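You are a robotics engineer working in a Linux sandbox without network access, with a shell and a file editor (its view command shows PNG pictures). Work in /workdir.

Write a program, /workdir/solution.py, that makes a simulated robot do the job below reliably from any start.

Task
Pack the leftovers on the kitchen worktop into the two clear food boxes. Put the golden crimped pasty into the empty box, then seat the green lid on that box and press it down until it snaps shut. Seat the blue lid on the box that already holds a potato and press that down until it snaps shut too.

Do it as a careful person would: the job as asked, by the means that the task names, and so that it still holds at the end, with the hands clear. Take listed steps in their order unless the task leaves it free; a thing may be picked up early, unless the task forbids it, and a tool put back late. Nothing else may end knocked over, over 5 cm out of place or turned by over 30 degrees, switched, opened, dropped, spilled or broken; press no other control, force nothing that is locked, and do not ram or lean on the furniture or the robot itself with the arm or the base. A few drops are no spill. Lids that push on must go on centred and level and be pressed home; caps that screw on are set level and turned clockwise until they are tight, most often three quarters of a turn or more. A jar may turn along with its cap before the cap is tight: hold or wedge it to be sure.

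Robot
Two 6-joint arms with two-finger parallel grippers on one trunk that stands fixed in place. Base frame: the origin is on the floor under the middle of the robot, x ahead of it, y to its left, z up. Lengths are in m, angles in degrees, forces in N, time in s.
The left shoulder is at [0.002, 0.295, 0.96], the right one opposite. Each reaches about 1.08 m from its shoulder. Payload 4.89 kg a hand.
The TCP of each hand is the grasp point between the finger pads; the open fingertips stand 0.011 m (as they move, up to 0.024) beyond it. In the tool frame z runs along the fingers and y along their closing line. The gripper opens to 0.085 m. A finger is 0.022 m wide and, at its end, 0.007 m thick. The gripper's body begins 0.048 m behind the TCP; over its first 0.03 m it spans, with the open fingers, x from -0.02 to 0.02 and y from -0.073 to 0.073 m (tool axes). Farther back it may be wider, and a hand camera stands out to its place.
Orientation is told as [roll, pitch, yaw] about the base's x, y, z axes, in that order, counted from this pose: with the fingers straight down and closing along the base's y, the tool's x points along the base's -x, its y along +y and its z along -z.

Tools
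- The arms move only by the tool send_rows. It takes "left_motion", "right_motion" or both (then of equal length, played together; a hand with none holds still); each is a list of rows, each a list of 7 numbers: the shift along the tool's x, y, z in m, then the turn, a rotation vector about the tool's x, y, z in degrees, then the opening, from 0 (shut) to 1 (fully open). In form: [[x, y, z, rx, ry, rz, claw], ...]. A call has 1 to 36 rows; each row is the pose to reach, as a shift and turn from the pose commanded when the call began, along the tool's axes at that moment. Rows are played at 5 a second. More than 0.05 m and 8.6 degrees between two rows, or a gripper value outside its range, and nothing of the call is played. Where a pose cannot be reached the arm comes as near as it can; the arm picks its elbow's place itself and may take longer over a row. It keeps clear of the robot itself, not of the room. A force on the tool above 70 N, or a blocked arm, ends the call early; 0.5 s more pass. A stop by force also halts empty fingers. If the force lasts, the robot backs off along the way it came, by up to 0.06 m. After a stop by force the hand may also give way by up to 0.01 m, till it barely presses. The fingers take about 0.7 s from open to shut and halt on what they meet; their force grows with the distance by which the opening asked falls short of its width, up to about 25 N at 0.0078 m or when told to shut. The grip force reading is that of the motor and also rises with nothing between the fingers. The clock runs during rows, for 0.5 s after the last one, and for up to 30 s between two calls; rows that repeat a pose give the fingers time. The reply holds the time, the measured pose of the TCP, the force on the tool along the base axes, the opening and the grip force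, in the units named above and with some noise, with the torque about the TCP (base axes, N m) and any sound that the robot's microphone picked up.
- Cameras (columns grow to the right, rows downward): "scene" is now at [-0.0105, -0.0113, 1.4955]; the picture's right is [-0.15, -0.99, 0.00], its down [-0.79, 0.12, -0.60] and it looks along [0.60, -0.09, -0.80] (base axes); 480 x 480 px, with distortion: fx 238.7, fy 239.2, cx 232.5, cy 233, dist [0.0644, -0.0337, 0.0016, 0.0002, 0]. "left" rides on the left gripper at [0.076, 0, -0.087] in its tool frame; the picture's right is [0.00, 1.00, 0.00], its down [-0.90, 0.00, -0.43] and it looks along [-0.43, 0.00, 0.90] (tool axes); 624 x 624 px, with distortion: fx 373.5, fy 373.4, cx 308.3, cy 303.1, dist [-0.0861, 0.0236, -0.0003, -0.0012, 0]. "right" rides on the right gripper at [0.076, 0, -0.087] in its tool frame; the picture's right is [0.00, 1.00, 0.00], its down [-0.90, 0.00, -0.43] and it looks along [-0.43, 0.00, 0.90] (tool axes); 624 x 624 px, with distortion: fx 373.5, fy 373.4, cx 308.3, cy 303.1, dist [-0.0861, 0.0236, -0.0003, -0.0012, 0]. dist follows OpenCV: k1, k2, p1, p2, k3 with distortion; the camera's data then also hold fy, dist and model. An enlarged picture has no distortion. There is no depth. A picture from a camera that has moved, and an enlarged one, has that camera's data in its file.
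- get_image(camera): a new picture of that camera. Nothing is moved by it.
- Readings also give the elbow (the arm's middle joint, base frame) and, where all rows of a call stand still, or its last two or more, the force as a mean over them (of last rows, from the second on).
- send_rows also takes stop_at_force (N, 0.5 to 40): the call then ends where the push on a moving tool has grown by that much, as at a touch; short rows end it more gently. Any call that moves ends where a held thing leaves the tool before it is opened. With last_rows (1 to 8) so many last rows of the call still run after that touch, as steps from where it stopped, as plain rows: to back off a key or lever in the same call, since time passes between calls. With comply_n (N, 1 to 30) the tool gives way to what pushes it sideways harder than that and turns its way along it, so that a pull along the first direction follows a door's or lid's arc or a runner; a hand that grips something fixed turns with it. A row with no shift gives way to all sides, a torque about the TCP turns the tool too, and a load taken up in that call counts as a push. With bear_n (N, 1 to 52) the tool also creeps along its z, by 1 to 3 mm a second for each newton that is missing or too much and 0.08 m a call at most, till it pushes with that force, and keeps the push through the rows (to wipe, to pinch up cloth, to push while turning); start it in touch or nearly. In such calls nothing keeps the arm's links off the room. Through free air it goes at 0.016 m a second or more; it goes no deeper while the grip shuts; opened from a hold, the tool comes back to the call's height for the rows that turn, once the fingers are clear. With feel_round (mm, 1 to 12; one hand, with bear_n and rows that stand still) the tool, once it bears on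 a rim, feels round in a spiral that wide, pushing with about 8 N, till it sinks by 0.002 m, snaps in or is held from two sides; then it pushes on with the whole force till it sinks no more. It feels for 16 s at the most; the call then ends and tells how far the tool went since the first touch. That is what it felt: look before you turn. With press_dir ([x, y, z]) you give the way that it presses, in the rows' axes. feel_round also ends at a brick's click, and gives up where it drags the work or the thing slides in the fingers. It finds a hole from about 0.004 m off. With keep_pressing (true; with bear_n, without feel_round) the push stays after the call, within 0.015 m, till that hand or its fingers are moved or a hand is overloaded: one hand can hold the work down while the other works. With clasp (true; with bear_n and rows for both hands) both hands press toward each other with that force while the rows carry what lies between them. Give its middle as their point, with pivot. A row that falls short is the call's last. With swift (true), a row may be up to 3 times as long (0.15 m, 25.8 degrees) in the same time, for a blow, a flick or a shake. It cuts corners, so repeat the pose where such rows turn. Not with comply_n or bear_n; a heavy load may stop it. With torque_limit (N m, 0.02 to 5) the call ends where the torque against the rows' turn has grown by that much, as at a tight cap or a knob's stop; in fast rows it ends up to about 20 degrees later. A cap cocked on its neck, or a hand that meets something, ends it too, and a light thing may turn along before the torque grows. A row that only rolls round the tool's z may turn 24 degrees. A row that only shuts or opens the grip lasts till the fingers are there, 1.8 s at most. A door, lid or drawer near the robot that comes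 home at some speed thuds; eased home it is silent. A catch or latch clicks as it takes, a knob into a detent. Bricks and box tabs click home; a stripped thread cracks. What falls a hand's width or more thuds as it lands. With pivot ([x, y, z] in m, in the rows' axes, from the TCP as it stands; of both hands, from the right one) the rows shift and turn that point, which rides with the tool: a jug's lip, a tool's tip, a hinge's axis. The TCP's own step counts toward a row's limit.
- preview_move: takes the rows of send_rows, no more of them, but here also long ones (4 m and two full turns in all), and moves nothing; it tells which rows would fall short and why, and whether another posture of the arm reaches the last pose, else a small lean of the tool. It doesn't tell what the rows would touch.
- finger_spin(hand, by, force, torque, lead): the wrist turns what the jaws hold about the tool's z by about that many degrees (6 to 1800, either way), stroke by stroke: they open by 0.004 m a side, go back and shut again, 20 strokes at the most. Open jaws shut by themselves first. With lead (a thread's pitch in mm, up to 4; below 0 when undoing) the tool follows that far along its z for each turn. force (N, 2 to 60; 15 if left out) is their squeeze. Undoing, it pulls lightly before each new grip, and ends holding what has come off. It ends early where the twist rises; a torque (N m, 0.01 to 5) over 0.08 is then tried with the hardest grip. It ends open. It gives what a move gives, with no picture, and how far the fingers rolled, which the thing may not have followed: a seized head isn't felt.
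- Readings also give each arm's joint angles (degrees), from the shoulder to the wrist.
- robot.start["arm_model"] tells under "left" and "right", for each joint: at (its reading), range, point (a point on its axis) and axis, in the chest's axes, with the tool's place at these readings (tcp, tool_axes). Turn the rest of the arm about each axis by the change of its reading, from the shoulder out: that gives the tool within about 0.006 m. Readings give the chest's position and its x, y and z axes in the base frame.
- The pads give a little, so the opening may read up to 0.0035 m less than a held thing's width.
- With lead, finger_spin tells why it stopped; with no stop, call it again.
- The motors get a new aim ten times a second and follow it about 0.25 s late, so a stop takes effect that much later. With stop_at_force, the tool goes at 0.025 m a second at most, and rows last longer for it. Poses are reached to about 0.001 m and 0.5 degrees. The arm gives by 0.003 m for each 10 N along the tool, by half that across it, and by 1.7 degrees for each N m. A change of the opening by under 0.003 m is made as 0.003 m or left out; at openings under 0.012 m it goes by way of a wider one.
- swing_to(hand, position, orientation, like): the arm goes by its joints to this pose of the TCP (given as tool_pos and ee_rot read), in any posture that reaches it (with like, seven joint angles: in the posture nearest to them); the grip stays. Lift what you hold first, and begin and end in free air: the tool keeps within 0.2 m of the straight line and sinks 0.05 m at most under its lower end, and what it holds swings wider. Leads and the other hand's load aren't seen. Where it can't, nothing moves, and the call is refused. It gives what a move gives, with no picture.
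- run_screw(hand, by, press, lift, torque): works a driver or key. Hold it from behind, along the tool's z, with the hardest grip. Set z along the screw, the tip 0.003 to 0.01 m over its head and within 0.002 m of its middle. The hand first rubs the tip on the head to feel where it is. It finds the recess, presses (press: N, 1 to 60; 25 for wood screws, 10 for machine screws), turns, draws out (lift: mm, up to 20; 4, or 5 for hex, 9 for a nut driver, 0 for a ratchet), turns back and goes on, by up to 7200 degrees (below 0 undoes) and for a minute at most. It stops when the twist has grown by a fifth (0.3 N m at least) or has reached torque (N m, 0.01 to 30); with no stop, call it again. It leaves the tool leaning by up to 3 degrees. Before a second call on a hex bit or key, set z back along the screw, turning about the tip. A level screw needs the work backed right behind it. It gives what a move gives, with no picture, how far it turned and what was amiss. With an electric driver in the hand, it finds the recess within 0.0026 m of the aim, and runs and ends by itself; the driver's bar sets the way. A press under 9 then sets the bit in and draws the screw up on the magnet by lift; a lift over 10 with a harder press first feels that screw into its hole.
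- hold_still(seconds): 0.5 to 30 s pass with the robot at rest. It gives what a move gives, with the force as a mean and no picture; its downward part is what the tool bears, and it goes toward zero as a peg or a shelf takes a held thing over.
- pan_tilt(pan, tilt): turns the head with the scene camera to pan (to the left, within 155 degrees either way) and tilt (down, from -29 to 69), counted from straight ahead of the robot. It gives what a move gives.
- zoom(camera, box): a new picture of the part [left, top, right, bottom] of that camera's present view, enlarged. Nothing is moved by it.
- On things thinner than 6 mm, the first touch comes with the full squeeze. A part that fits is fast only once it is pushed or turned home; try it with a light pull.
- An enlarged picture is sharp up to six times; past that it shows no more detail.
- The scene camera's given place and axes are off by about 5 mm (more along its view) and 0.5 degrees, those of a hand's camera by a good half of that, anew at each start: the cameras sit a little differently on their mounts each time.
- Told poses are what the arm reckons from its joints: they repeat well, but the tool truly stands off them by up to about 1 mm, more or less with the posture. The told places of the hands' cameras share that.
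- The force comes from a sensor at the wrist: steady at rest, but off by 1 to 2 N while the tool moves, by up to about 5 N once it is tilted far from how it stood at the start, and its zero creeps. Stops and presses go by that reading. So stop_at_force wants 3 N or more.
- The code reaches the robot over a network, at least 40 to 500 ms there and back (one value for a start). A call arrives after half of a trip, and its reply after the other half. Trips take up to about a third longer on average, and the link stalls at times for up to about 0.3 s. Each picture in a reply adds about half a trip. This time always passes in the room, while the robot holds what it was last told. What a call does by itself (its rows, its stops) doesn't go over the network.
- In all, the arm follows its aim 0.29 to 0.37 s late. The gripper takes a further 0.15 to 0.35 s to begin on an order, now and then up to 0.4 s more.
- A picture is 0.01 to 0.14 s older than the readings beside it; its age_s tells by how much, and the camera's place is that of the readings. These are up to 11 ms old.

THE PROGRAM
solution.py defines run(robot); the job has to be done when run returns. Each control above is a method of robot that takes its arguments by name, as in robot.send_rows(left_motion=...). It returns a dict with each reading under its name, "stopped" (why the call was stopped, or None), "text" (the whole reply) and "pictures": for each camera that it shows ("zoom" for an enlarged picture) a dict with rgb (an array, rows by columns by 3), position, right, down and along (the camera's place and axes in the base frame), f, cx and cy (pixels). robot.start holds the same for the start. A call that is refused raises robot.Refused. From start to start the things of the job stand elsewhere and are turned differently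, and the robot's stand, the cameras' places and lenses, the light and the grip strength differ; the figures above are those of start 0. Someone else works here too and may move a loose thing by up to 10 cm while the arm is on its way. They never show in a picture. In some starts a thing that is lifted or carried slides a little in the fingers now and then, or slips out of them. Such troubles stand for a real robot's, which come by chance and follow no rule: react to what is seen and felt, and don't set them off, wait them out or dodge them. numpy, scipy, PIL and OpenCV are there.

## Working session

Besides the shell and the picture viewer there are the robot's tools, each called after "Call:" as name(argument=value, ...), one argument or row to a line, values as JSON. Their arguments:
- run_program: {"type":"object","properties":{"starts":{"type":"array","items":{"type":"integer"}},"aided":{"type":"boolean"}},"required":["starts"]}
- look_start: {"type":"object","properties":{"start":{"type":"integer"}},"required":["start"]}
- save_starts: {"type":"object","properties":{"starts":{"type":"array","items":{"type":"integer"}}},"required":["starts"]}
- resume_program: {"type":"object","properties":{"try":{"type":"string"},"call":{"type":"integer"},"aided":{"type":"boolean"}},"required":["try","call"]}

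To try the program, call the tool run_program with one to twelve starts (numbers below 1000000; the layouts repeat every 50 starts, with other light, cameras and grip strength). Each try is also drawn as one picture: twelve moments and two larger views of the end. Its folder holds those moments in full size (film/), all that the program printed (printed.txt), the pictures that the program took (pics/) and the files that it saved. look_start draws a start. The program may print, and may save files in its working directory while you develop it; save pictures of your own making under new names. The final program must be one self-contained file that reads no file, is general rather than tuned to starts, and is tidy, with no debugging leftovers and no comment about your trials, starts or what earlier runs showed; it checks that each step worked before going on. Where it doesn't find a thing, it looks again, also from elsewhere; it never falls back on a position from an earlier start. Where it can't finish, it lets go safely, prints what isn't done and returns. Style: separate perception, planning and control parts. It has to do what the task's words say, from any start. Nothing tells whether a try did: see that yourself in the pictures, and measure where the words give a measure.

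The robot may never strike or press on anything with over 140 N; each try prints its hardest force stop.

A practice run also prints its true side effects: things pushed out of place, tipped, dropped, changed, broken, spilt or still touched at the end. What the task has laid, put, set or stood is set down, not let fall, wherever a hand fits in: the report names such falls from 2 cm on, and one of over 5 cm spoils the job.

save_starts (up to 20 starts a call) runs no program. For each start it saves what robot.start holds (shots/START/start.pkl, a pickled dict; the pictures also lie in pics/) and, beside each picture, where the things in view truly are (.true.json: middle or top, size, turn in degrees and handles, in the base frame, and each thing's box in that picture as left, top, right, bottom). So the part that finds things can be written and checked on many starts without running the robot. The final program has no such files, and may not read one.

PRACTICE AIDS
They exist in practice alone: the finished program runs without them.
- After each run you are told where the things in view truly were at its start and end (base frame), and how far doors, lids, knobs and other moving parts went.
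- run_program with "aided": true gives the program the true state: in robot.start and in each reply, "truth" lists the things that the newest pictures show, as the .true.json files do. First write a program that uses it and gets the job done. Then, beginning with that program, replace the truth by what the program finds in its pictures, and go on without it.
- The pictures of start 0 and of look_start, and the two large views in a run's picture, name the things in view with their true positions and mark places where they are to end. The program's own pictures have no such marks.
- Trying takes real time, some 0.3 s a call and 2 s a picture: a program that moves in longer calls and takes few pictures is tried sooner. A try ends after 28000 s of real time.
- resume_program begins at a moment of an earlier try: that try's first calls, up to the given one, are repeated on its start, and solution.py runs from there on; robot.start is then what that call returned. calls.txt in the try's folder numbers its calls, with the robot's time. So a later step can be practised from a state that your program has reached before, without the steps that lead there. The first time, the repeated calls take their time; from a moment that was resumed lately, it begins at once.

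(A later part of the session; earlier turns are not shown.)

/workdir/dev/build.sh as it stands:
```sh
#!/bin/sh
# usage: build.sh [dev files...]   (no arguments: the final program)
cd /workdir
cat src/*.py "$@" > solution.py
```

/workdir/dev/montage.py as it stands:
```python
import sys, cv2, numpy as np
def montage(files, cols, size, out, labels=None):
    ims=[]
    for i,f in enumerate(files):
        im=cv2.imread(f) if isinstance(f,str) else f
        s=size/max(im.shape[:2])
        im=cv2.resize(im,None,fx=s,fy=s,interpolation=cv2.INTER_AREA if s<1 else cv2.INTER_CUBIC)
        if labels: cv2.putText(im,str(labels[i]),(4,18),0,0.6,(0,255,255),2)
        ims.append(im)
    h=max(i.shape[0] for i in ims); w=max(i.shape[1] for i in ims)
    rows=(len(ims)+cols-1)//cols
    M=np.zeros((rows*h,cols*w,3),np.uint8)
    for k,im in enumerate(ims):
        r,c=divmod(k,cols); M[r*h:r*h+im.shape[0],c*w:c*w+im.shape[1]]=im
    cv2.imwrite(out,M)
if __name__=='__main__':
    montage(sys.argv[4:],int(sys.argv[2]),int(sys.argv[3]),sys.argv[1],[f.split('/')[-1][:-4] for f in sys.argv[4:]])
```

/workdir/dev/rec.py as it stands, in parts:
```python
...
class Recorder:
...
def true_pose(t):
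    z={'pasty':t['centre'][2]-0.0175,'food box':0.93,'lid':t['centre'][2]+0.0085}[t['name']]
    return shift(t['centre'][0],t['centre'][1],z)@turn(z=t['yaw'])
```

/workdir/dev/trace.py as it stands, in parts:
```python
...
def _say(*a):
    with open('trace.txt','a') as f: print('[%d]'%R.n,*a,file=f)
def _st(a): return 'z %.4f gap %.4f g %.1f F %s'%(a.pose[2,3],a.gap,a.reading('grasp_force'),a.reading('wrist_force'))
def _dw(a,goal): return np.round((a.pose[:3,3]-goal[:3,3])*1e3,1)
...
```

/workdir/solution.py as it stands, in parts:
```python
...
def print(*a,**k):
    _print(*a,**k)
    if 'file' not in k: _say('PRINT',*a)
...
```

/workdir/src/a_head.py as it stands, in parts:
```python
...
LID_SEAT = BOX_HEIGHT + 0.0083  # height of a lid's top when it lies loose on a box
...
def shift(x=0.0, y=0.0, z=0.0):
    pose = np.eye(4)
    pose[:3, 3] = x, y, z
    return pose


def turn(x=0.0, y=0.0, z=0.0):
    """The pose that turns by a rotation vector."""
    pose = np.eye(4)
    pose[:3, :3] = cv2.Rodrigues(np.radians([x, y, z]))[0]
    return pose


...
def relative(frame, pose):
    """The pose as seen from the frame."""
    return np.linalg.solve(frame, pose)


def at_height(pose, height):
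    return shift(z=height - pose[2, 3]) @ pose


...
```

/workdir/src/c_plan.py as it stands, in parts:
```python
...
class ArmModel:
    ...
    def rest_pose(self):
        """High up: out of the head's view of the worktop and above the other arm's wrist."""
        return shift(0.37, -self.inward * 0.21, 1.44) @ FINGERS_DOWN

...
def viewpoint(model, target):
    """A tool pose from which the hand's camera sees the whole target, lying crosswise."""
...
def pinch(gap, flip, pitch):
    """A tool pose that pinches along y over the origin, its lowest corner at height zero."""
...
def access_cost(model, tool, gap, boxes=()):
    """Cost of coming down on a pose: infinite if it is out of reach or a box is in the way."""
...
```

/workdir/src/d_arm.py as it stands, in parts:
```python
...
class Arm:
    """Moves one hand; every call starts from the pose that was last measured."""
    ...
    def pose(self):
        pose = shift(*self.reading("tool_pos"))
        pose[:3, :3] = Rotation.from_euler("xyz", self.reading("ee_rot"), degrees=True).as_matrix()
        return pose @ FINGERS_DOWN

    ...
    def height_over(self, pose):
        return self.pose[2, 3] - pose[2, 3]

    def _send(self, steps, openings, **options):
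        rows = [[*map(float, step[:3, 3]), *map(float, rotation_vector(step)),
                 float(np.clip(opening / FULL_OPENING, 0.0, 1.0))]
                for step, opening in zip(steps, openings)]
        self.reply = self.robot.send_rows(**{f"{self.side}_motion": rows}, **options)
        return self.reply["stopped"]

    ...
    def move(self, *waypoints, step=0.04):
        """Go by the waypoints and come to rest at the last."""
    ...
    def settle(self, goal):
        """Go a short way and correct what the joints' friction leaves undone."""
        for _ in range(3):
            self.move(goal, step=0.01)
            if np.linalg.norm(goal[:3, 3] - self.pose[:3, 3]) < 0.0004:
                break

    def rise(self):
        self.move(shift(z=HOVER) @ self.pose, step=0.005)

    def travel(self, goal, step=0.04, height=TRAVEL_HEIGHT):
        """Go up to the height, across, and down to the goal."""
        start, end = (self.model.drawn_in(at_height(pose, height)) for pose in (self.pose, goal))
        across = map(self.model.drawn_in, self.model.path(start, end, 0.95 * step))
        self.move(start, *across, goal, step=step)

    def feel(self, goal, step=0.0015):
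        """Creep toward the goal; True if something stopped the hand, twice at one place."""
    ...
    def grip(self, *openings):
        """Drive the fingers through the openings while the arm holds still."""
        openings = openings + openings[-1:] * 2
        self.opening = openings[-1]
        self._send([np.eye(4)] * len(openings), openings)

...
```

Call:
run_program(
  starts=[0,4,13,19],
  aided=true,
)

```text
start 0: the program ran to its end; ended at 319 s after 141 calls; force stops 0; side effects: none; picture: runs/029_start0/film.png
truly, at the start (base frame, m): pasty middle [0.737, 0.054, 0.947], turned 20.0 degrees; food box middle [0.577, -0.132, 0.96], turned -94.0 degrees; food box middle [0.481, 0.052, 0.96], turned -94.0 degrees; baking potato middle [0.481, 0.052, 0.959], turned -94.0 degrees; lid middle [0.501, 0.221, 0.948], turned -94.0 degrees; lid middle [0.45, -0.287, 0.948], turned -94.0 degrees
truly, at the end (base frame, m): pasty middle [0.582, -0.133, 0.962], turned 78.0 degrees; food box middle [0.588, -0.133, 0.96], turned -98.0 degrees; food box middle [0.484, 0.051, 0.96], turned -94.0 degrees; third cooker-side wall cupboard cupboard door middle [0.702, -0.32, 1.678], turned to 0.0 degrees (shut 0.0, open 94.0)
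truly, parts that move: third cooker-side wall cupboard cupboard door turns from 0 (shut) to 94 (open) degrees: 0 at the start, 0 to 0 on the way, 0 at the end; top north units drawer slides from 0 (shut) to 475 (open) mm: 0 at the start, 0 to 0 on the way, 0 at the end; dial turns from 0 (shut) to 355 (open) degrees: 0 at the start, 0 to 0 on the way, 0 at the end; second north units drawer slides from 0 (shut) to 475 (open) mm: 0 at the start, 0 to 0 on the way, 0 at the end; pressure cooker stop button slides from 0 (shut) to 3 (open) mm: -0 at the start, -0 to -0 on the way, -0 at the end; third north units drawer slides from 0 (shut) to 475 (open) mm: 0 at the start, 0 to 0 on the way, 0 at the end; pressure cooker lid catch slides from 0 (shut) to 20 (open) mm: 0 at the start, 0 to 0 on the way, 0 at the end; pressure cooker start button slides from 0 (shut) to 3 (open) mm: -0 at the start, -0 to -0 on the way, -0 at the end
  [92] heard snap
  [138] heard snap

start 4: the program ran to its end; ended at 516 s after 292 calls; force stops 0; side effects: none; picture: runs/029_start4/film.png
truly, at the start (base frame, m): pasty middle [0.919, -0.053, 0.947], turned 17.0 degrees; food box middle [0.734, 0.015, 0.96], turned 162.0 degrees; food box middle [0.502, 0.104, 0.96], turned -93.0 degrees; lid middle [0.475, -0.235, 0.948], turned -93.0 degrees; baking potato middle [0.502, 0.104, 0.959], turned -93.0 degrees; saucepan lid middle [0.662, -0.444, 1.045], turned -153.0 degrees; lid middle [0.521, 0.273, 0.948], turned -93.0 degrees; saucepan middle [0.588, -0.481, 0.979], turned -153.0 degrees
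truly, at the end (base frame, m): food box middle [0.732, 0.01, 0.96], turned 163.0 degrees; food box middle [0.503, 0.104, 0.96], turned -93.0 degrees; third cooker-side wall cupboard cupboard door middle [0.728, -0.265, 1.678], turned to 0.0 degrees (shut 0.0, open 94.0)
truly, parts that move: third cooker-side wall cupboard cupboard door turns from 0 (shut) to 94 (open) degrees: 0 at the start, 0 to 0 on the way, 0 at the end; top north units drawer slides from 0 (shut) to 475 (open) mm: 0 at the start, 0 to 0 on the way, 0 at the end; dial turns from 0 (shut) to 355 (open) degrees: 0 at the start, 0 to 0 on the way, 0 at the end; second north units drawer slides from 0 (shut) to 475 (open) mm: 0 at the start, 0 to 0 on the way, 0 at the end; pressure cooker stop button slides from 0 (shut) to 3 (open) mm: -0 at the start, -0 to -0 on the way, -0 at the end; pressure cooker lid catch slides from 0 (shut) to 20 (open) mm: 0 at the start, 0 to 0 on the way, 0 at the end; pressure cooker start button slides from 0 (shut) to 3 (open) mm: -0 at the start, -0 to -0 on the way, -0 at the end
  [94] heard snap
  [110] STOP stopped in row 10 (right hand): the held thing left the tool; the commanded pose is now th
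Setback: stopped in row 10 (right hand): the held thing left the tool; the commanded pose is now the measured one
Setback: the blue lid is not to be seen
Setback: the blue lid is not to be seen
Setback: the blue lid is not to be seen
Setback: the blue lid is not to be seen
Setback: the blue lid is not to be seen
Setback: the blue lid is not to be seen
Setback: the blue lid is not to be seen
Not done: shut the other with the blue lid

start 13: the program ran to its end; ended at 810 s after 324 calls; force stops 0; side effects: none; picture: runs/029_start13/film.png
truly, at the start (base frame, m): pasty middle [1.017, -0.273, 0.947], turned -102.0 degrees; food box middle [0.874, -0.082, 0.96], turned -132.0 degrees; food box middle [0.943, 0.098, 0.96], turned -132.0 degrees; cooker front left knob middle [0.263, -0.543, 0.857], turned to 180.0 degrees (shut 180.0, open 0.0); cooker back left knob middle [0.194, -0.62, 0.857], turned to 180.0 degrees (shut 180.0, open 0.0)
truly, at the end (base frame, m): pasty middle [0.876, -0.08, 0.961], turned 53.0 degrees; food box middle [0.878, -0.085, 0.96], turned -132.0 degrees; food box middle [0.943, 0.098, 0.96], turned -132.0 degrees
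truly, parts that move: cooker front left knob turns from 180 (shut) to 0 (open) degrees: 180 at the start, 180 to 180 on the way, 180 at the end; cooker back left knob turns from 180 (shut) to 0 (open) degrees: 180 at the start, 180 to 180 on the way, 180 at the end; top north units drawer slides from 0 (shut) to 475 (open) mm: 0 at the start, 0 to 0 on the way, 0 at the end; dial turns from 0 (shut) to 355 (open) degrees: 0 at the start, 0 to 0 on the way, 0 at the end; second north units drawer slides from 0 (shut) to 475 (open) mm: 0 at the start, 0 to 0 on the way, 0 at the end; pressure cooker lid catch slides from 0 (shut) to 20 (open) mm: 0 at the start, 0 to 0 on the way, 0 at the end; pressure cooker stop button slides from 0 (shut) to 3 (open) mm: -0 at the start, -0 to -0 on the way, -0 at the end
  [37] the right forearm leant on something, up to 29 N 
  [38] the right forearm leant on something, up to 35 N 
  [39] the right forearm leant on something, up to 4 N 
  [41] the right forearm leant on something, up to 5 N 
  [49] the right forearm leant on something, up to 42 N 
  [49] STOP stopped in row 17 (right hand): the arm was blocked (forearm on something outside); the co
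Setback: stopped in row 17 (right hand): the arm was blocked (forearm on something outside); the commanded pose is now the measured one
  [50] the right forearm leant on something, up to 8 N 
  [51] the right forearm leant on something, up to 8 N 
  [59] the right forearm leant on something, up to 41 N 
  [59] STOP stopped in row 17 (right hand): the arm was blocked (forearm on something outside); the co
Setback: stopped in row 17 (right hand): the arm was blocked (forearm on something outside); the commanded pose is now the measured one
  [69] the right forearm leant on something, up to 45 N 
  [70] the right forearm leant on something, up to 54 N 
  [70] STOP stopped in row 3 (right hand): the arm was blocked (forearm on something outside); the com
Setback: stopped in row 3 (right hand): the arm was blocked (forearm on something outside); the commanded pose is now the measured one
  [71] the right forearm leant on something, up to 9 N 
  [72] the right forearm leant on something, up to 9 N 
Setback: the pasty cannot be gripped where it lies
  [154] STOP stopped in row 3 (right hand): the held thing left the tool; the commanded pose is now the
Setback: the pasty has slipped
  [161] STOP stopped in row 9 (right hand): the held thing left the tool; the commanded pose is now the
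Setback: stopped in row 9 (right hand): the held thing left the tool; the commanded pose is now the measured one
  [237] heard snap
Setback: the blue lid cannot be gripped where it lies
Setback: the blue lid cannot be gripped where it lies
Setback: the blue lid cannot be gripped where it lies
Setback: the blue lid cannot be gripped where it lies
Setback: the blue lid cannot be gripped where it lies
Setback: the blue lid cannot be gripped where it lies
Setback: the blue lid cannot be gripped where it lies
Setback: the blue lid cannot be gripped where it lies
Not done: shut the other with the blue lid

start 19: the program ran to its end; ended at 401 s after 190 calls; force stops 0; side effects: none; picture: runs/029_start19/film.png
truly, at the start (base frame, m): pasty middle [0.679, -0.009, 0.947], turned 80.0 degrees; food box middle [0.569, -0.041, 0.96], turned -91.0 degrees; food box middle [0.501, 0.14, 0.96], turned -91.0 degrees; lid middle [0.487, -0.2, 0.948], turned -91.0 degrees; baking potato middle [0.501, 0.14, 0.959], turned -91.0 degrees; lid middle [0.513, 0.31, 0.948], turned -91.0 degrees; saucepan lid middle [0.681, -0.401, 1.045], turned -151.0 degrees; saucepan middle [0.609, -0.442, 0.979], turned -151.0 degrees; baking potato middle [0.694, 0.357, 0.954], turned -91.0 degrees
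truly, at the end (base frame, m): pasty middle [0.567, -0.038, 0.963], turned 89.0 degrees; food box middle [0.573, -0.04, 0.96], turned -91.0 degrees; food box middle [0.505, 0.14, 0.96], turned -90.0 degrees; third cooker-side wall cupboard cupboard door middle [0.74, -0.22, 1.678], turned to 0.0 degrees (shut 0.0, open 94.0)
truly, parts that move: third cooker-side wall cupboard cupboard door turns from 0 (shut) to 94 (open) degrees: 0 at the start, 0 to 0 on the way, 0 at the end; top north units drawer slides from 0 (shut) to 475 (open) mm: 0 at the start, 0 to 0 on the way, 0 at the end; dial turns from 0 (shut) to 355 (open) degrees: 0 at the start, 0 to 0 on the way, 0 at the end; second north units drawer slides from 0 (shut) to 475 (open) mm: 0 at the start, 0 to 0 on the way, 0 at the end; third north units drawer slides from 0 (shut) to 475 (open) mm: 0 at the start, 0 to 0 on the way, 0 at the end; pressure cooker stop button slides from 0 (shut) to 3 (open) mm: -0 at the start, -0 to -0 on the way, -0 at the end; pressure cooker lid catch slides from 0 (shut) to 20 (open) mm: 0 at the start, 0 to 0 on the way, 0 at the end; pressure cooker start button slides from 0 (shut) to 3 (open) mm: -0 at the start, -0 to -0 on the way, -0 at the end
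Setback: the pasty has slipped
  [129] heard snap
Setback: the fingers missed the lid's rim
  [187] heard snap
```

```bash
cd /workdir && cat runs/029_start4/trace.txt | awk -F'[][]' '$2>=18 && $2<=125' | cut -c1-190 | grep -v settle; ls runs/029_start4/pics | grep png | sed -n 22,36p | tr '\n' ' '
```

```text
[19] see pasty 0.92/1.00 [0.9194 -0.0530 0.9300 y16.6 t0.0] TRUE [0.919, -0.053, 0.947] y17.0 t0 [0.93, 0.965]
[19] see pasty 0.45/1.00 [0.9115 -0.0590 0.9470 y25.0 t0.0] TRUE [0.919, -0.053, 0.947] y17.0 t0 [0.93, 0.965]
[21] feel False [ 0.2 -0.7  0.4] z 0.9692 gap 0.0852 g 0.0 F [ 0.1 -0.3  0. ]
[23] feel True [-0.4 -0.4  7.1] z 0.9429 gap 0.0852 g 0.4 F [-0.1  0.   1.1]
[27] grip 0.0740 z 0.9482 gap 0.0744 g 0.1 F [ 0.1  0.2 -0.4]
[28] grip 0.0710 z 0.9483 gap 0.0716 g 0.4 F [ 0.1 -0.6  0. ]
[29] grip 0.0670 z 0.9491 gap 0.0692 g 4.7 F [-0.4  0.2  0.9]
[31] check_load pasty 0.55/0.70 (-1.3 -0.1 0.2 mm; 0.0 3.8 -0.0 deg) [0.9181 -0.0534 0.9541 y16.7 t3.8] TRUE [0.919, -0.053, 0.972] y17.0 t0 [0.954, 0.989]
[31] DONE pick_up right lean 12
[33] check_load pasty 0.51/0.70 (-3.0 -0.1 0.4 mm; 0.0 7.6 -0.0 deg) [0.7324 0.0154 1.0166 y-18.2 t7.8] TRUE [0.735, 0.015, 1.034] y-18.0 t0 [1.016, 1.052]
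[34] bring_over box for the pasty 0.38/0.38 (0.6 -0.1 0.0 mm; 0.0 -0.0 0.2 deg) [0.7341 0.0150 0.9300 y161.7 t0.0] TRUE [0.734, 0.015, 0.96] y162.0 t0 [0.93, 0.991]
[36] feel False [-0.2  0.3  0.8] z 1.0090 gap 0.0688 g 4.7 F [-0.3  0.3  0.4]
[37] grip 0.0718 z 1.0090 gap 0.0728 g 0.0 F [-0.4  0.2  0.7]
[40] grip 0.0850 z 1.0604 gap 0.0852 g 0.0 F [ 0.1  0.6 -0.5]
[41] see box for the pasty 0.81/1.00 [0.7346 0.0128 0.9300 y162.0 t0.0] TRUE [0.734, 0.013, 0.96] y162.0 t0 [0.93, 0.991]
[41] DONE pack_pasty right lean 0
[54] see box for the pasty 0.98/1.00 [0.7350 0.0133 0.9300 y162.4 t0.0] TRUE [0.734, 0.013, 0.96] y162.0 t0 [0.93, 0.991]
[56] see green lid 0.95/1.00 [0.4758 -0.2353 0.9570 y87.4 t0.0] TRUE [0.475, -0.235, 0.948] y-93.0 t0 [0.94, 0.957]
[56] see green lid 0.33/1.00 [0.4805 -0.2172 0.9993 y87.0 t0.0] TRUE [0.475, -0.235, 0.948] y-93.0 t0 [0.94, 0.957]
[58] feel False [ 0.1  0.6 -0.3] z 1.0019 gap 0.0300 g 0.0 F [ 0.6 -0.1  1. ]
[60] feel True [ 0.  -0.3  7.6] z 0.9768 gap 0.0300 g 0.0 F [0.8 0.1 1.1]
[62] grip 0.0000 z 0.9776 gap 0.0120 g 19.2 F [1.2 0.4 0.2]
[64] check_load green lid 0.47/0.47 (-2.4 0.0 -0.2 mm; -0.3 -0.1 0.0 deg) [0.4757 -0.2373 0.9814 y87.5 t0.7] TRUE [0.475, -0.236, 0.973] y-93.0 t0 [0.965, 0.982]
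[64] DONE pick_up left lean 0
[66] check_load green lid 0.47/0.50 (-2.3 0.1 -1.7 mm; -2.3 0.1 -0.0 deg) [0.7175 -0.0502 1.0374 y162.4 t2.0] TRUE [0.716, -0.05, 1.029] y-18.0 t1 [1.019, 1.039]
[67] bring_over box for the pasty 0.41/0.42 (0.4 -0.7 0.0 mm; 0.0 -0.0 0.1 deg) [0.7349 0.0140 0.9300 y162.5 t0.0] TRUE [0.734, 0.013, 0.96] y162.0 t0 [0.93, 0.991]
[69] check_load green lid 0.47/0.50 (-1.8 0.0 -1.1 mm; -1.4 0.1 -0.0 deg) [0.7375 0.0216 1.0303 y162.3 t0.4] TRUE [0.736, 0.021, 1.021] y-18.0 t0 [1.012, 1.03]
[73] feel False [0.3 0.1 0.2] z 1.0256 gap 0.0120 g 19.1 F [0.2 0.2 0.9]
[75] check_load green lid 0.47/0.50 (-2.4 0.1 -1.8 mm; -2.4 -0.2 -0.0 deg) [0.7357 0.0092 1.0021 y162.2 t0.6] TRUE [0.734, 0.009, 0.994] y-18.0 t1 [0.983, 1.004]
[78] feel True [0.1 0.5 4.3] z 1.0202 gap 0.0120 g 19.1 F [ 0.1 -0.1  1.9]
[79] check_load green lid 0.47/0.50 (-2.3 0.1 -2.0 mm; -2.7 -0.0 -0.0 deg) [0.7338 0.0098 0.9994 y162.5 t0.3] TRUE [0.732, 0.01, 0.991] y-18.0 t1 [0.982, 1.0]
[80] grip 0.0240 z 1.0200 gap 0.0244 g 0.0 F [-0.1  0.3  0.2]
[81] DONE seat_lid left lean 3
[83] grip 0.0850 z 1.0595 gap 0.0848 g 0.1 F [0.4 0.7 0.2]
[84] see green lid 0.38/1.00 [0.7115 0.0237 0.9570 y163.2 t0.0] TRUE [0.732, 0.01, 0.991] y-18.0 t0 [0.982, 0.999]
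[84] see green lid 0.98/1.00 [0.7323 0.0107 0.9993 y162.8 t0.0] TRUE [0.732, 0.01, 0.991] y-18.0 t0 [0.982, 0.999]
[85] grip 0.0000 z 1.0595 gap 0.0000 g 16.2 F [0.4 0.6 0.3]
[88] feel True [0.3 0.  4.3] z 1.0193 gap 0.0000 g 10.5 F [1.1 0.1 1.8]
[94] PRINT   [94] heard snap
[94] press True z 1.0175 gap 0.0000 g 10.2 F [-0.4  1.9 30. ]
[95] DONE press_lid left lean 1
[100] see blue lid 0.98/1.00 [0.5212 0.2732 0.9570 y86.9 t0.0] TRUE [0.521, 0.273, 0.948] y-93.0 t0 [0.94, 0.957]
[100] see blue lid 0.28/1.00 [0.5187 0.2539 0.9993 y86.5 t0.0] TRUE [0.521, 0.273, 0.948] y-93.0 t0 [0.94, 0.957]
[102] feel False [-0.1 -0.3  0.2] z 1.0024 gap 0.0296 g 0.0 F [ 0.4 -0.1 -0.5]
[104] feel True [-0.3 -0.1  7.4] z 0.9766 gap 0.0300 g 0.1 F [ 0.3 -0.4  0.9]
[107] grip 0.0000 z 0.9777 gap 0.0120 g 18.8 F [-0.4 -0.3 -0.1]
[109] check_load blue lid 0.56/0.58 (1.5 -0.0 -0.4 mm; 0.5 0.3 -0.0 deg) [0.5214 0.2743 0.9809 y86.4 t0.4] TRUE [0.521, 0.273, 0.973] y-94.0 t0 [0.964, 0.981]
[109] DONE pick_up right lean 0
[110] PRINT   [110] STOP stopped in row 10 (right hand): the held thing left the tool; the commanded pose is now th
[110] PRINT Setback: stopped in row 10 (right hand): the held thing left the tool; the commanded pose is now the measured one
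[111] grip 0.0120 z 1.0601 gap 0.0116 g 0.0 F [ 0.2  0.6 -0.4]
[111] DONE let_go_safely right lean 0
[113] grip 0.0850 z 1.0595 gap 0.0848 g 0.0 F [-0.6 -0.6 -0.3]
[114] see blue lid 0.36/1.00 [0.5637 0.1544 0.9570 y106.2 t0.0] TRUE [0.577, 0.153, 0.968] y-74.0 t40 [0.93, 1.005]
[114] see blue lid 0.31/0.91 [0.5832 0.1519 0.9993 y106.4 t0.0] TRUE [0.577, 0.153, 0.968] y-74.0 t40 [0.93, 1.005]
[120] see blue lid 0.42/1.00 [0.5582 0.1419 0.9570 y106.1 t0.0] 
[124] see blue lid 0.48/1.00 [0.5616 0.1442 0.9570 y106.2 t0.0] 
074_left.png 085_left.png 087_left.png 088_left.png 091_left.png 098_left.png 102_left.png 108_left.png 127_right.png 138_right.png 144_right.png 148_zoom.png 149_zoom.png 150_zoom.png 151_zoom.png 
```

View /workdir/runs/029_start4/film.png

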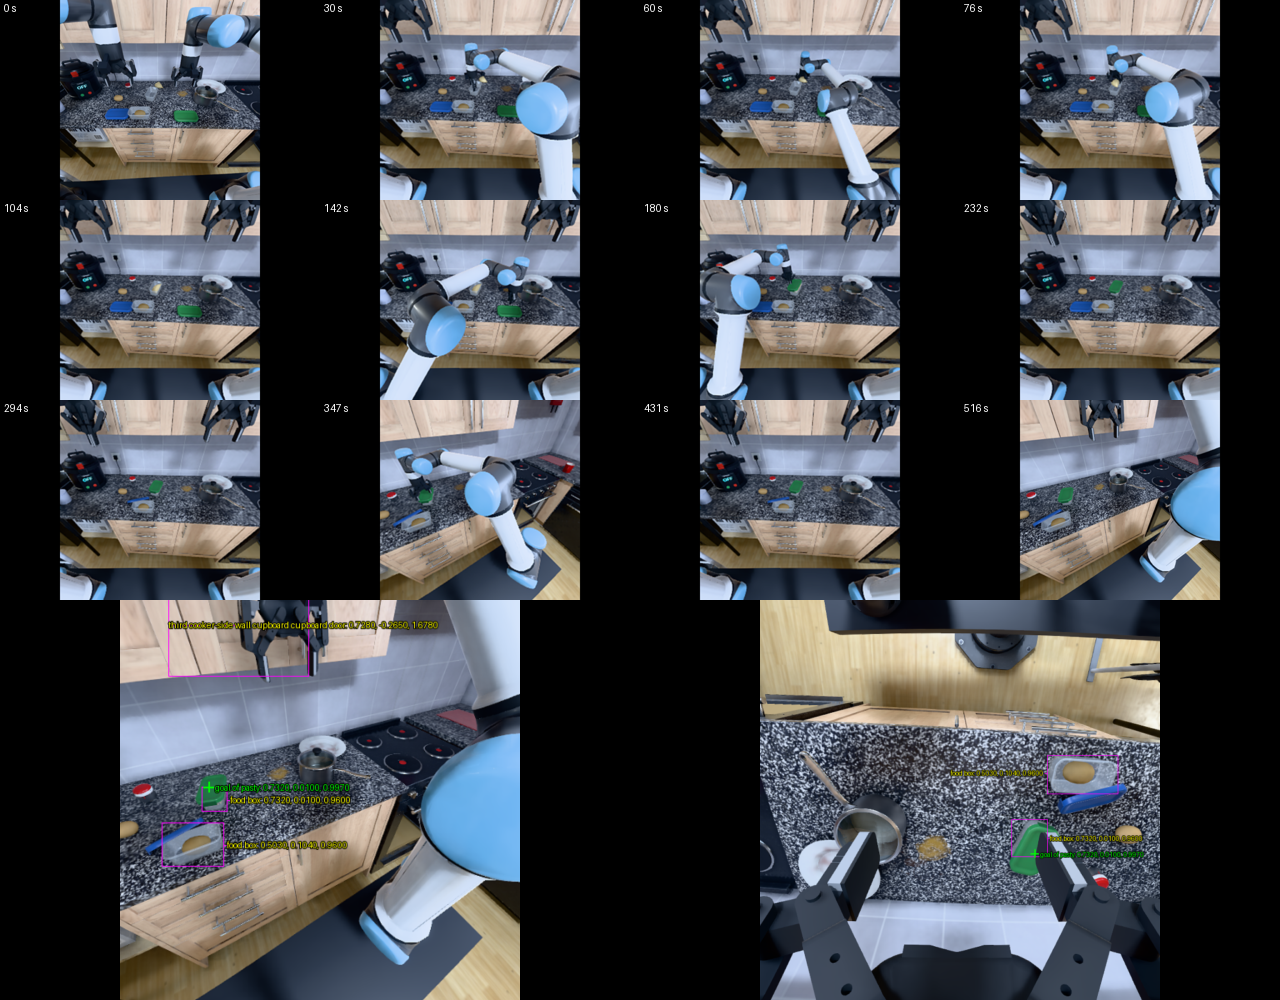

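```bash
cd /workdir && cat > dev/tr.sh <<'EOF'
#!/bin/sh
# tr.sh run from to : compact trace
awk -F'[][]' -v a=$2 -v b=$3 '$2>=a && $2<=b' /workdir/runs/$1/trace.txt | grep -v -e settle -e 'grip 0.08' -e 'grip 0.07[14]0' | sed -e 's/box for the pasty/Ebox/; s/box with the potato/Pbox/; s/stopped in row//; s/; the commanded.*//; s/ F \[.*//; s/ \[[0-9.]*, [0-9.]*\]$//; s/0\.9300 //; s/ t0\.0\]/]/' | cut -c1-170
EOF
chmod +x dev/tr.sh; dev/tr.sh 029_start13 0 165 | grep -v -e '0.9470 y' -e 'feel False'; echo; dev/tr.sh 029_start19 17 56 | grep -v -e '0.9470 y' -e 'feel False';  dev/tr.sh 029_start19 133 146 | grep -v -e '0.9993 y'
```

```text
[6] see pasty 0.81/1.00 [0.9916 -0.2608 y-99.7] TRUE [1.017, -0.273, 0.947] y-102.0 t0
[6] see Ebox 0.82/1.00 [0.8542 -0.0762 y48.7] TRUE [0.874, -0.082, 0.96] y-132.0 t0
[6] see Pbox 0.95/1.00 [0.9178 0.1009 y48.3] TRUE [0.943, 0.098, 0.96] y-132.0 t0
[6] see green lid 0.95/1.00 [0.6927 -0.1414 0.9570 y48.7] 
[6] see blue lid 0.68/1.00 [1.0318 0.2177 0.9570 y47.4] 
[10] see blue lid 0.75/1.00 [1.0481 0.2172 0.9570 y48.3] 
[14] see blue lid 0.05/0.80 [1.1665 -0.5645 0.9570 y154.2] 
[18] see blue lid 0.68/1.00 [1.0339 0.2164 0.9570 y47.6] 
[22] see blue lid 0.68/1.00 [1.0372 0.2201 0.9570 y47.5] 
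[33] see Ebox 0.92/1.00 [0.8741 -0.0826 y48.0] TRUE [0.874, -0.082, 0.96] y-132.0 t0
[35] see pasty 0.89/1.00 [1.0153 -0.2737 y-102.4] TRUE [1.017, -0.273, 0.947] y-102.0 t0
[37] PRINT   [37] the right forearm leant on something, up to 29 N 
[38] PRINT   [38] the right forearm leant on something, up to 35 N 
[39] PRINT   [39] the right forearm leant on something, up to 4 N 
[41] PRINT   [41] the right forearm leant on something, up to 5 N 
[41] feel True [ 60.9 -16.7  -0.4] z 0.9584 gap 0.0400 g 0.0
[43] DONE push_pasty right lean 40
[46] see pasty 0.95/1.00 [1.0009 -0.2691 y-102.3] TRUE [1.001, -0.269, 0.947] y-103.0 t0
[49] PRINT   [49] the right forearm leant on something, up to 42 N 
[49] PRINT   [49] STOP  17 (right hand): the arm was blocked (forearm on something outside); the co
[49] PRINT Setback:  17 (right hand): the arm was blocked (forearm on something outside)
[50] PRINT   [50] the right forearm leant on something, up to 8 N 
[50] grip 0.0433 z 0.9689 gap 0.0437 g 0.2
[51] PRINT   [51] the right forearm leant on something, up to 8 N 
[51] DONE let_go_safely right lean 40
[55] see Ebox 0.95/1.00 [0.8744 -0.0827 y47.9] TRUE [0.874, -0.082, 0.96] y-132.0 t0
[57] see pasty 0.88/1.00 [0.9995 -0.2695 y-102.7] TRUE [1.001, -0.269, 0.947] y-103.0 t0
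[59] PRINT   [59] the right forearm leant on something, up to 41 N 
[59] PRINT   [59] STOP  17 (right hand): the arm was blocked (forearm on something outside); the co
[59] PRINT Setback:  17 (right hand): the arm was blocked (forearm on something outside)
[60] grip 0.0430 z 0.9674 gap 0.0433 g 0.1
[61] DONE let_go_safely right lean 40
[65] see Ebox 0.96/1.00 [0.8742 -0.0828 y47.9] TRUE [0.874, -0.082, 0.96] y-132.0 t0
[67] see pasty 0.89/1.00 [0.9992 -0.2693 y-102.7] TRUE [1.001, -0.269, 0.947] y-103.0 t0
[69] PRINT   [69] the right forearm leant on something, up to 45 N 
[70] PRINT   [70] the right forearm leant on something, up to 54 N 
[70] PRINT   [70] STOP  3 (right hand): the arm was blocked (forearm on something outside); the com
[70] PRINT Setback:  3 (right hand): the arm was blocked (forearm on something outside)
[71] PRINT   [71] the right forearm leant on something, up to 9 N 
[71] grip 0.0433 z 0.9680 gap 0.0433 g 0.1
[72] PRINT   [72] the right forearm leant on something, up to 9 N 
[72] DONE let_go_safely right lean 41
[76] see Ebox 0.93/1.00 [0.8745 -0.0831 y47.9] TRUE [0.874, -0.082, 0.96] y-132.0 t0
[78] see pasty 0.83/1.00 [0.9991 -0.2696 y-102.6] TRUE [1.001, -0.269, 0.947] y-103.0 t0
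[83] feel True [64.4 37.7  0.7] z 0.9600 gap 0.0403 g 0.1
[85] DONE push_pasty right lean 35
[88] see pasty 0.91/1.00 [0.9939 -0.2749 y-96.8] TRUE [0.995, -0.275, 0.947] y-97.0 t0
[92] feel True [64.  37.4  0. ] z 0.9593 gap 0.0407 g 0.1
[94] DONE push_pasty right lean 35
[97] see pasty 0.93/1.00 [0.9880 -0.2803 y-92.6] TRUE [0.989, -0.28, 0.947] y-93.0 t0
[101] feel True [67.8 17.9  0.2] z 0.9598 gap 0.0400 g 0.1
[103] DONE push_pasty right lean 30
[106] see pasty 0.97/1.00 [0.9778 -0.2865 y-89.2] TRUE [0.979, -0.286, 0.947] y-89.0 t0
[113] feel True [30.2  8.   0.8] z 0.9604 gap 0.0400 g 0.0
[115] DONE push_pasty right lean 30
[115] PRINT Setback: the pasty cannot be gripped where it lies
[116] grip 0.0430 z 0.9841 gap 0.0429 g 0.1
[117] DONE let_go_safely right lean 30
[121] see Ebox 0.97/1.00 [0.8745 -0.0828 y47.9] TRUE [0.874, -0.082, 0.96] y-132.0 t0
[123] see pasty 0.94/1.00 [0.9600 -0.2945 y-86.3] TRUE [0.961, -0.295, 0.947] y-87.0 t0
[127] feel True [37.9 22.1  0.6] z 0.9603 gap 0.0403 g 0.0
[129] DONE push_pasty right lean 25
[132] see pasty 0.91/1.00 [0.9531 -0.3011 y-82.7] TRUE [0.954, -0.301, 0.947] y-84.0 t0
[139] feel True [14.6 13.9 -0.3] z 0.9594 gap 0.0407 g 0.0
[141] DONE push_pasty right lean 25
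[144] see pasty 0.90/1.00 [0.9351 -0.3270 y-69.3] TRUE [0.936, -0.328, 0.947] y-70.0 t0
[148] feel True [0.  0.5 6.8] z 0.9426 gap 0.0851 g 0.1
[154] PRINT   [154] STOP  3 (right hand): the held thing left the tool
[154] grip 0.0670 z 0.9489 gap 0.0703 g 0.0
[155] grip 0.0700 z 0.9492 gap 0.0699 g 0.1
[156] grip 0.0660 z 0.9494 gap 0.0677 g 3.7
[157] grip 0.0690 z 0.9487 gap 0.0703 g 0.1
[158] grip 0.0650 z 0.9491 gap 0.0673 g 4.8
[160] check_load pasty 0.43/0.69 (4.2 0.0 -0.9 mm; 0.0 -26.4 -0.0 deg) [0.9364 -0.3314 0.9541 y-69.2 t26.4] TRUE [0.934, -0.325, 0.969] y-70.0 t23
[160] PRINT Setback: the pasty has slipped
[161] PRINT   [161] STOP  9 (right hand): the held thing left the tool
[161] PRINT Setback:  9 (right hand): the held thing left the tool
[162] grip 0.0681 z 1.0380 gap 0.0681 g 0.1
[162] DONE let_go_safely right lean 12
[165] see Ebox 0.92/1.00 [0.8746 -0.0829 y47.9] TRUE [0.874, -0.082, 0.96] y-132.0 t0

[21] see Ebox 0.96/1.00 [0.5688 -0.0411 y89.4] TRUE [0.569, -0.041, 0.96] y-91.0 t0
[23] see pasty 0.97/1.00 [0.6788 -0.0086 y79.8] TRUE [0.679, -0.009, 0.947] y80.0 t0
[39] DONE push_pasty left lean 0
[42] see pasty 0.94/1.00 [0.6745 0.0306 y73.6] TRUE [0.674, 0.031, 0.947] y74.0 t0
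[46] feel True [-0.2  0.3  7.3] z 0.9411 gap 0.0852 g 0.2
[50] grip 0.0670 z 0.9476 gap 0.0689 g 5.7
[52] check_load pasty 0.45/0.72 (1.0 -0.0 0.0 mm; -0.0 -3.9 0.0 deg) [0.6744 0.0317 0.9543 y73.2 t3.7] TRUE [0.674, 0.031, 0.972] y73.0 t0
[52] PRINT Setback: the pasty has slipped
[55] grip 0.0719 z 0.9475 gap 0.0724 g 0.0
[56] DONE let_go_safely left lean 0
[135] see blue lid 1.00/1.00 [0.5131 0.3097 0.9570 y89.4] TRUE [0.513, 0.31, 0.948] y-91.0 t0
[137] feel False [-0.1 -0.1 -0.2] z 1.0020 gap 0.0299 g 0.1
[139] feel True [0.1 0.1 7.1] z 0.9763 gap 0.0304 g 0.4
[143] grip 0.0000 z 0.9769 gap 0.0000 g 15.0
[143] PRINT Setback: the fingers missed the lid's rim
[144] grip 0.0120 z 0.9769 gap 0.0121 g 0.1
[145] DONE let_go_safely right lean 0
```

```bash
cd /workdir && dev/tr.sh 029_start19 146 153 | grep -v '0.9993 y'; cat > dev/e6.py <<'EOF'
def run(robot):
    global R
    robot=R=Recorder(robot)
    arms={s:Arm(robot,s) for s in('left','right')}
    arms['left'].move(arms['left'].model.rest_pose()); a=arms['right']
    boxes=[t for t in robot.start['truth'] if t['name']=='food box']; pb=true_pose(max(boxes,key=lambda t:t['centre'][1]))
    def T(name,near):
        robot.get_image(camera='right'); return min([t for t in robot.truth if t['name']==name],key=lambda t:np.linalg.norm(t['centre'][:2]-near[:2,3]))
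    def S(): 
        t=T('lid',a.pose); b=[x for x in robot.truth if x['name']=='food box' and np.linalg.norm(x['centre'][:2]-a.pose[:2,3])<.05]
        return '%s lid-tcp %s y%s t%s %s'%(_st(a),np.round((t['centre']-a.pose[:3,3])*1e3),t['yaw'],t['tilt'],[(x['centre'][:2],x['yaw']) for x in b])
    g=pb@shift(.34,-.011,.027)
    a.travel(viewpoint(a.model,g)); lid=true_pose(T('lid',g))
    g=min((lid@shift(z=-.004)@pinch(.06,f,0) for f in(0,180)),key=lambda g:access_cost(a.model,g,.06))
    a.opening=.052; a.travel(shift(z=.015)@g); a.feel(shift(z=-.008)@g); _say('RESULT touch',_dw(a,g))
    a.settle(shift(z=-.0005)@a.pose)
    for o in(.056,.06,.064,.07,.085): a.grip(o); _say('RESULT open',o,S())
    a.rise(); _say('RESULT up',S())
    hold=relative(lid,g)
    seat=min((pb@shift(z=LID_SEAT)@turn(z=k) for k in(0,180)),key=lambda s:access_cost(a.model,s@hold,.06))
    try:
      for k in range(2):
        a.travel(at_height(seat@shift(y=.075)@hold,1.06),step=.02); _say('RESULT peek',S()); a.travel(at_height(g,1.06),step=.02)
      for dx,dy,yaw in((0,0,0),(0,2.5,0),(1.7,0,0),(1.5,1.5,-1.5),(-2.5,-1,0),(0,-4,1)):
        b=true_pose(T('food box',pb)) if dx or dy else pb
        s=min((b@shift(z=LID_SEAT)@turn(z=k) for k in(0,180)),key=lambda s:access_cost(a.model,s@hold,.06))@shift(dx/1e3,dy/1e3)@turn(z=yaw)@hold
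        a.travel(shift(z=.024)@s,step=.02); a.feel(shift(z=-.004)@s); _say('RESULT',dx,dy,yaw,'touch',_dw(a,s),S())
        if a.height_over(s)>.001:
            st=a._send([np.eye(4)]*2,[.085]*2,bear_n=3,feel_round=5); _say('RESULT   round',st[30:70],_dw(a,s),S())
    except Setback as e: _say('RESULT',e)
EOF
dev/build.sh dev/rec.py dev/trace.py dev/e6.py
```

```text
[148] see Pbox 0.94/1.00 [0.5007 0.1396 y89.4] TRUE [0.501, 0.14, 0.96] y-91.0 t0
[150] see blue lid 1.00/1.00 [0.5150 0.3077 0.9570 y87.2] TRUE [0.515, 0.308, 0.948] y-93.0 t0
[152] feel False [-0.   0.1  1. ] z 1.0032 gap 0.0296 g 0.0
```

Call:
run_program(
  starts=[7],
  aided=true,
)

```text
start 7: the program ran to its end; ended at 96 s after 52 calls; force stops 0; side effects: food box/cap is still touched; picture: runs/030_start7/film.png
truly, at the start (base frame, m): pasty middle [0.629, 0.164, 0.947], turned -34.0 degrees; food box middle [0.667, -0.043, 0.96], turned 6.0 degrees; food box middle [0.441, 0.135, 0.96], turned -90.0 degrees; lid middle [0.451, 0.305, 0.948], turned -90.0 degrees; baking potato middle [0.441, 0.135, 0.959], turned -90.0 degrees; baking potato middle [0.631, 0.355, 0.954], turned -90.0 degrees; lid middle [0.43, -0.205, 0.948], turned -90.0 degrees; pressure cooker lid catch middle [0.627, 0.615, 1.181], slid to 0.0 (shut 0.0, open 0.02); dial middle [0.811, 0.304, 0.978], turned to 0.0 degrees (shut 0.0, open 355.0); kitchen timer middle [0.811, 0.304, 0.947], turned -90.0 degrees; pressure cooker stop button middle [0.652, 0.599, 0.995], slid to -0.0 (shut 0.0, open 0.003); top north units drawer middle [0.603, 0.131, 0.805], slid to 0.0 (shut 0.0, open 0.475)
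truly, at the end (base frame, m): pasty middle [0.629, 0.164, 0.947], turned -34.0 degrees; food box middle [0.667, -0.043, 0.96], turned 6.0 degrees; food box middle [0.441, 0.135, 0.96], turned -90.0 degrees; lid middle [0.441, 0.136, 0.995], turned -90.0 degrees; baking potato middle [0.441, 0.135, 0.959], turned -90.0 degrees; lid middle [0.451, 0.305, 0.948], turned -90.0 degrees; top north units drawer middle [0.603, 0.131, 0.805], slid to 0.0 (shut 0.0, open 0.475); baking potato middle [0.631, 0.355, 0.954], turned -90.0 degrees; second north units drawer middle [0.603, 0.131, 0.655], slid to 0.0 (shut 0.0, open 0.475); second cooker-side wall cupboard cupboard door middle [0.685, 0.124, 1.678], turned to 0.0 degrees (shut 0.0, open 94.0); dial middle [0.811, 0.304, 0.978], turned to 0.0 degrees (shut 0.0, open 355.0); kitchen timer middle [0.811, 0.304, 0.947], turned -90.0 degrees
truly, parts that move: pressure cooker lid catch slides from 0 (shut) to 20 (open) mm: 0 at the start, 0 to 0 on the way, 0 at the end; dial turns from 0 (shut) to 355 (open) degrees: 0 at the start, 0 to 0 on the way, 0 at the end; pressure cooker stop button slides from 0 (shut) to 3 (open) mm: -0 at the start, -0 to -0 on the way, -0 at the end; top north units drawer slides from 0 (shut) to 475 (open) mm: 0 at the start, 0 to 0 on the way, 0 at the end; second cooker-side wall cupboard cupboard door turns from 0 (shut) to 94 (open) degrees: 0 at the start, 0 to 0 on the way, 0 at the end; second north units drawer slides from 0 (shut) to 475 (open) mm: 0 at the start, 0 to 0 on the way, 0 at the end
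```

```bash
cd /workdir && grep -h RESULT runs/030_*/trace.txt
```

```text
[6] RESULT touch [-0.1  0.1  1.4]
[11] RESULT open 0.056 z 0.9725 gap 0.0564 g 0.4 F [ 0.1 -0.3  2.8] lid-tcp [  0.  -0. -25.] y-90.0 t0 []
[13] RESULT open 0.06 z 0.9720 gap 0.0595 g 0.0 F [ 0.6 -0.2  0.3] lid-tcp [ -1.  -0. -24.] y-90.0 t0 []
[15] RESULT open 0.064 z 0.9720 gap 0.0636 g 0.1 F [ 0.6 -0.5 -0.3] lid-tcp [ -1.  -0. -23.] y-90.0 t0 []
[17] RESULT open 0.07 z 0.9719 gap 0.0716 g 0.0 F [ 0.6 -0.4 -0.3] lid-tcp [ -1.  -0. -20.] y-90.0 t0 []
[19] RESULT open 0.085 z 0.9718 gap 0.0880 g 0.0 F [ 0.6 -0.3  0.2] lid-tcp [ -1.  -0. -12.] y-90.0 t0 []
[21] RESULT up z 0.9970 gap 0.0880 g 0.1 F [ 0.4 -0.1 -0.3] lid-tcp [ -1.  -0. -12.] y-90.0 t0 []
[23] RESULT peek z 1.0600 gap 0.0880 g 0.0 F [-0.2 -0.8 -0.1] lid-tcp [ -0.  -0. -12.] y-90.0 t0 []
[26] RESULT peek z 1.0614 gap 0.0880 g 0.0 F [ 0.  -0.6 -0.5] lid-tcp [  0.   1. -12.] y-90.0 t0 []
[30] RESULT 0 0 0 touch [-0.3  0.3 -3.8] z 1.0111 gap 0.0884 g 0.0 F [0.6 0.1 1.4] lid-tcp [ -1.  -0. -12.] y-90.0 t0 [([0.441, 0.135], -90.0)]
[34] RESULT 0 2.5 0 touch [ 0.1  0.  -3.7] z 1.0112 gap 0.0880 g 0.2 F [-0.4 -0.3  0.4] lid-tcp [ -1.   0. -12.] y-90.0 t0 [([0.441, 0.135], -90.0)]
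[38] RESULT 1.7 0 0 touch [ 0.1  0.1 -4.2] z 1.0107 gap 0.0880 g 0.2 F [ 0.9 -0.3  0.3] lid-tcp [ -0.   1. -12.] y-90.0 t2 [([0.441, 0.135], -90.0)]
[42] RESULT 1.5 1.5 -1.5 touch [ 0.   0.1 -3.5] z 1.0114 gap 0.0884 g 0.1 F [-0.5 -0.8  0.7] lid-tcp [ -1.   0. -12.] y-92.0 t2 [([0.441, 0.135], -90.0)]
[47] RESULT -2.5 -1 0 touch [ 0.1  0.2 -0.1] z 1.0148 gap 0.0852 g 0.6 F [ 0.4 -1.   1.7] lid-tcp [  1.  -1. -20.] y-90.0 t4 [([0.441, 0.135], -90.0)]
[52] RESULT 0 -4 1 touch [ 0.1  0.  -0.2] z 1.0147 gap 0.0852 g 0.6 F [0.8 0.1 1.2] lid-tcp [  4.   1. -20.] y-90.0 t4 [([0.441, 0.135], -90.0)]
```

```bash
cd /workdir
cat > dev/e7.py <<'EOF'
def run(robot):
    r=robot.hold_still(seconds=.5)
    print({k:r[k] for k in('right_elbow','right_joint angles','right_tool_pos','right_ee_rot')})
    robot.pan_tilt(pan=-20,tilt=40); robot.zoom(camera='scene',box=[100,100,400,400])
EOF
cp dev/e7.py solution.py; python3 - <<'EOF'
import pickle,numpy as np
m=pickle.load(open('/workdir/shots/13/start.pkl','rb'))['arm_model']['right']
for k in m: print(k,np.round(m[k],3).tolist())
EOF
```

```text
at [-55.6, -17.45, 0.0, 90.56, 73.07, 90.0, -55.61]
range [[-170.0, 170.0], [-95.0, 112.0], [0.0, 0.0], [2.0, 164.0], [-66.0, 273.0], [-170.0, 170.0], [-175.0, 175.0]]
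point [[0.06, -0.42, 0.0], [0.174, -0.342, 0.0], [0.174, -0.342, 0.0], [-0.006, -0.311, 0.405], [0.206, -0.62, 0.519], [0.31, -0.549, 0.519], [0.367, -0.631, 0.419]]
axis [[0.0, 0.0, 1.0], [0.825, 0.565, 0.0], [0.0, 0.0, 0.0], [0.825, 0.565, 0.0], [-0.825, -0.565, 0.0], [-0.565, 0.825, 0.001], [-0.0, 0.001, -1.0]]Traceback (most recent call last):
  File "<stdin>", line 3, in <module>
    return _wrapfunc(a, 'round', decimals=decimals, out=out)
    return _wrapit(obj, method, *args, **kwds)
    result = getattr(arr, method)(*args, **kwds)
numpy._core._exceptions._UFuncOutputCastingError: Cannot cast ufunc 'multiply' output from dtype('float64') to dtype('bool') with casting rule 'same_kind'
```

Call:
resume_program(
  try="029_start13",
  call=38,
)

```text
start 13: the program ran to its end; ended at 75 s after 3 calls; force stops 0; side effects: none; picture: runs/031_start13/film.png
truly, at the start (base frame, m): pasty middle [1.017, -0.273, 0.947], turned -102.0 degrees; food box middle [0.874, -0.082, 0.96], turned -132.0 degrees; food box middle [0.943, 0.098, 0.96], turned -132.0 degrees; cooker front left knob middle [0.263, -0.543, 0.857], turned to 180.0 degrees (shut 180.0, open 0.0); cooker back left knob middle [0.194, -0.62, 0.857], turned to 180.0 degrees (shut 180.0, open 0.0)
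truly, at the end (base frame, m): pasty middle [1.008, -0.271, 0.947], turned -102.0 degrees; food box middle [0.874, -0.082, 0.96], turned -132.0 degrees; food box middle [0.943, 0.098, 0.96], turned -132.0 degrees; top north units drawer middle [1.06, -0.012, 0.805], slid to 0.0 (shut 0.0, open 0.475); lid middle [0.708, -0.148, 0.948], turned -132.0 degrees; saucepan lid middle [0.696, -0.431, 1.045], turned 170.0 degrees; baking potato middle [0.943, 0.098, 0.959], turned -132.0 degrees; kitchen timer middle [1.331, -0.023, 0.947], turned -132.0 degrees; dial middle [1.331, -0.023, 0.978], turned to 0.0 degrees (shut 0.0, open 355.0); saucepan middle [0.615, -0.415, 0.979], turned 169.0 degrees; second north units drawer middle [1.06, -0.012, 0.655], slid to 0.0 (shut 0.0, open 0.475)
truly, parts that move: cooker front left knob turns from 180 (shut) to 0 (open) degrees: 180 at the start, 180 to 180 on the way, 180 at the end; cooker back left knob turns from 180 (shut) to 0 (open) degrees: 180 at the start, 180 to 180 on the way, 180 at the end; top north units drawer slides from 0 (shut) to 475 (open) mm: 0 at the start, 0 to 0 on the way, 0 at the end; dial turns from 0 (shut) to 355 (open) degrees: 0 at the start, 0 to 0 on the way, 0 at the end; second north units drawer slides from 0 (shut) to 475 (open) mm: 0 at the start, 0 to 0 on the way, 0 at the end
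{'right_elbow': [0.4331, -0.3929, 1.161], 'right_joint angles': [3.1, 61.7, 0.0, 40.1, 140.3, 101.4, -166.2], 'right_tool_pos': [1.0379, -0.2804, 0.9573], 'right_ee_rot': [0.1, 39.9, 165.3]}
```

```bash
cd /workdir && ls runs/031_start13/pics runs/031_start13/film; python3 dev/montage.py view/m.png 2 560 $(ls runs/031_start13/pics/*zoom.png | tail -1) runs/029_start4/pics/144_right.png
```

```text
runs/031_start13/film:
00_0s.png
01_6s.png
02_12s.png
03_19s.png
04_30s.png
05_38s.png
06_38s.png
07_44s.png
08_51s.png
09_64s.png
10_72s.png
11_75s.png

runs/031_start13/pics:
051_zoom.json
051_zoom.png
```

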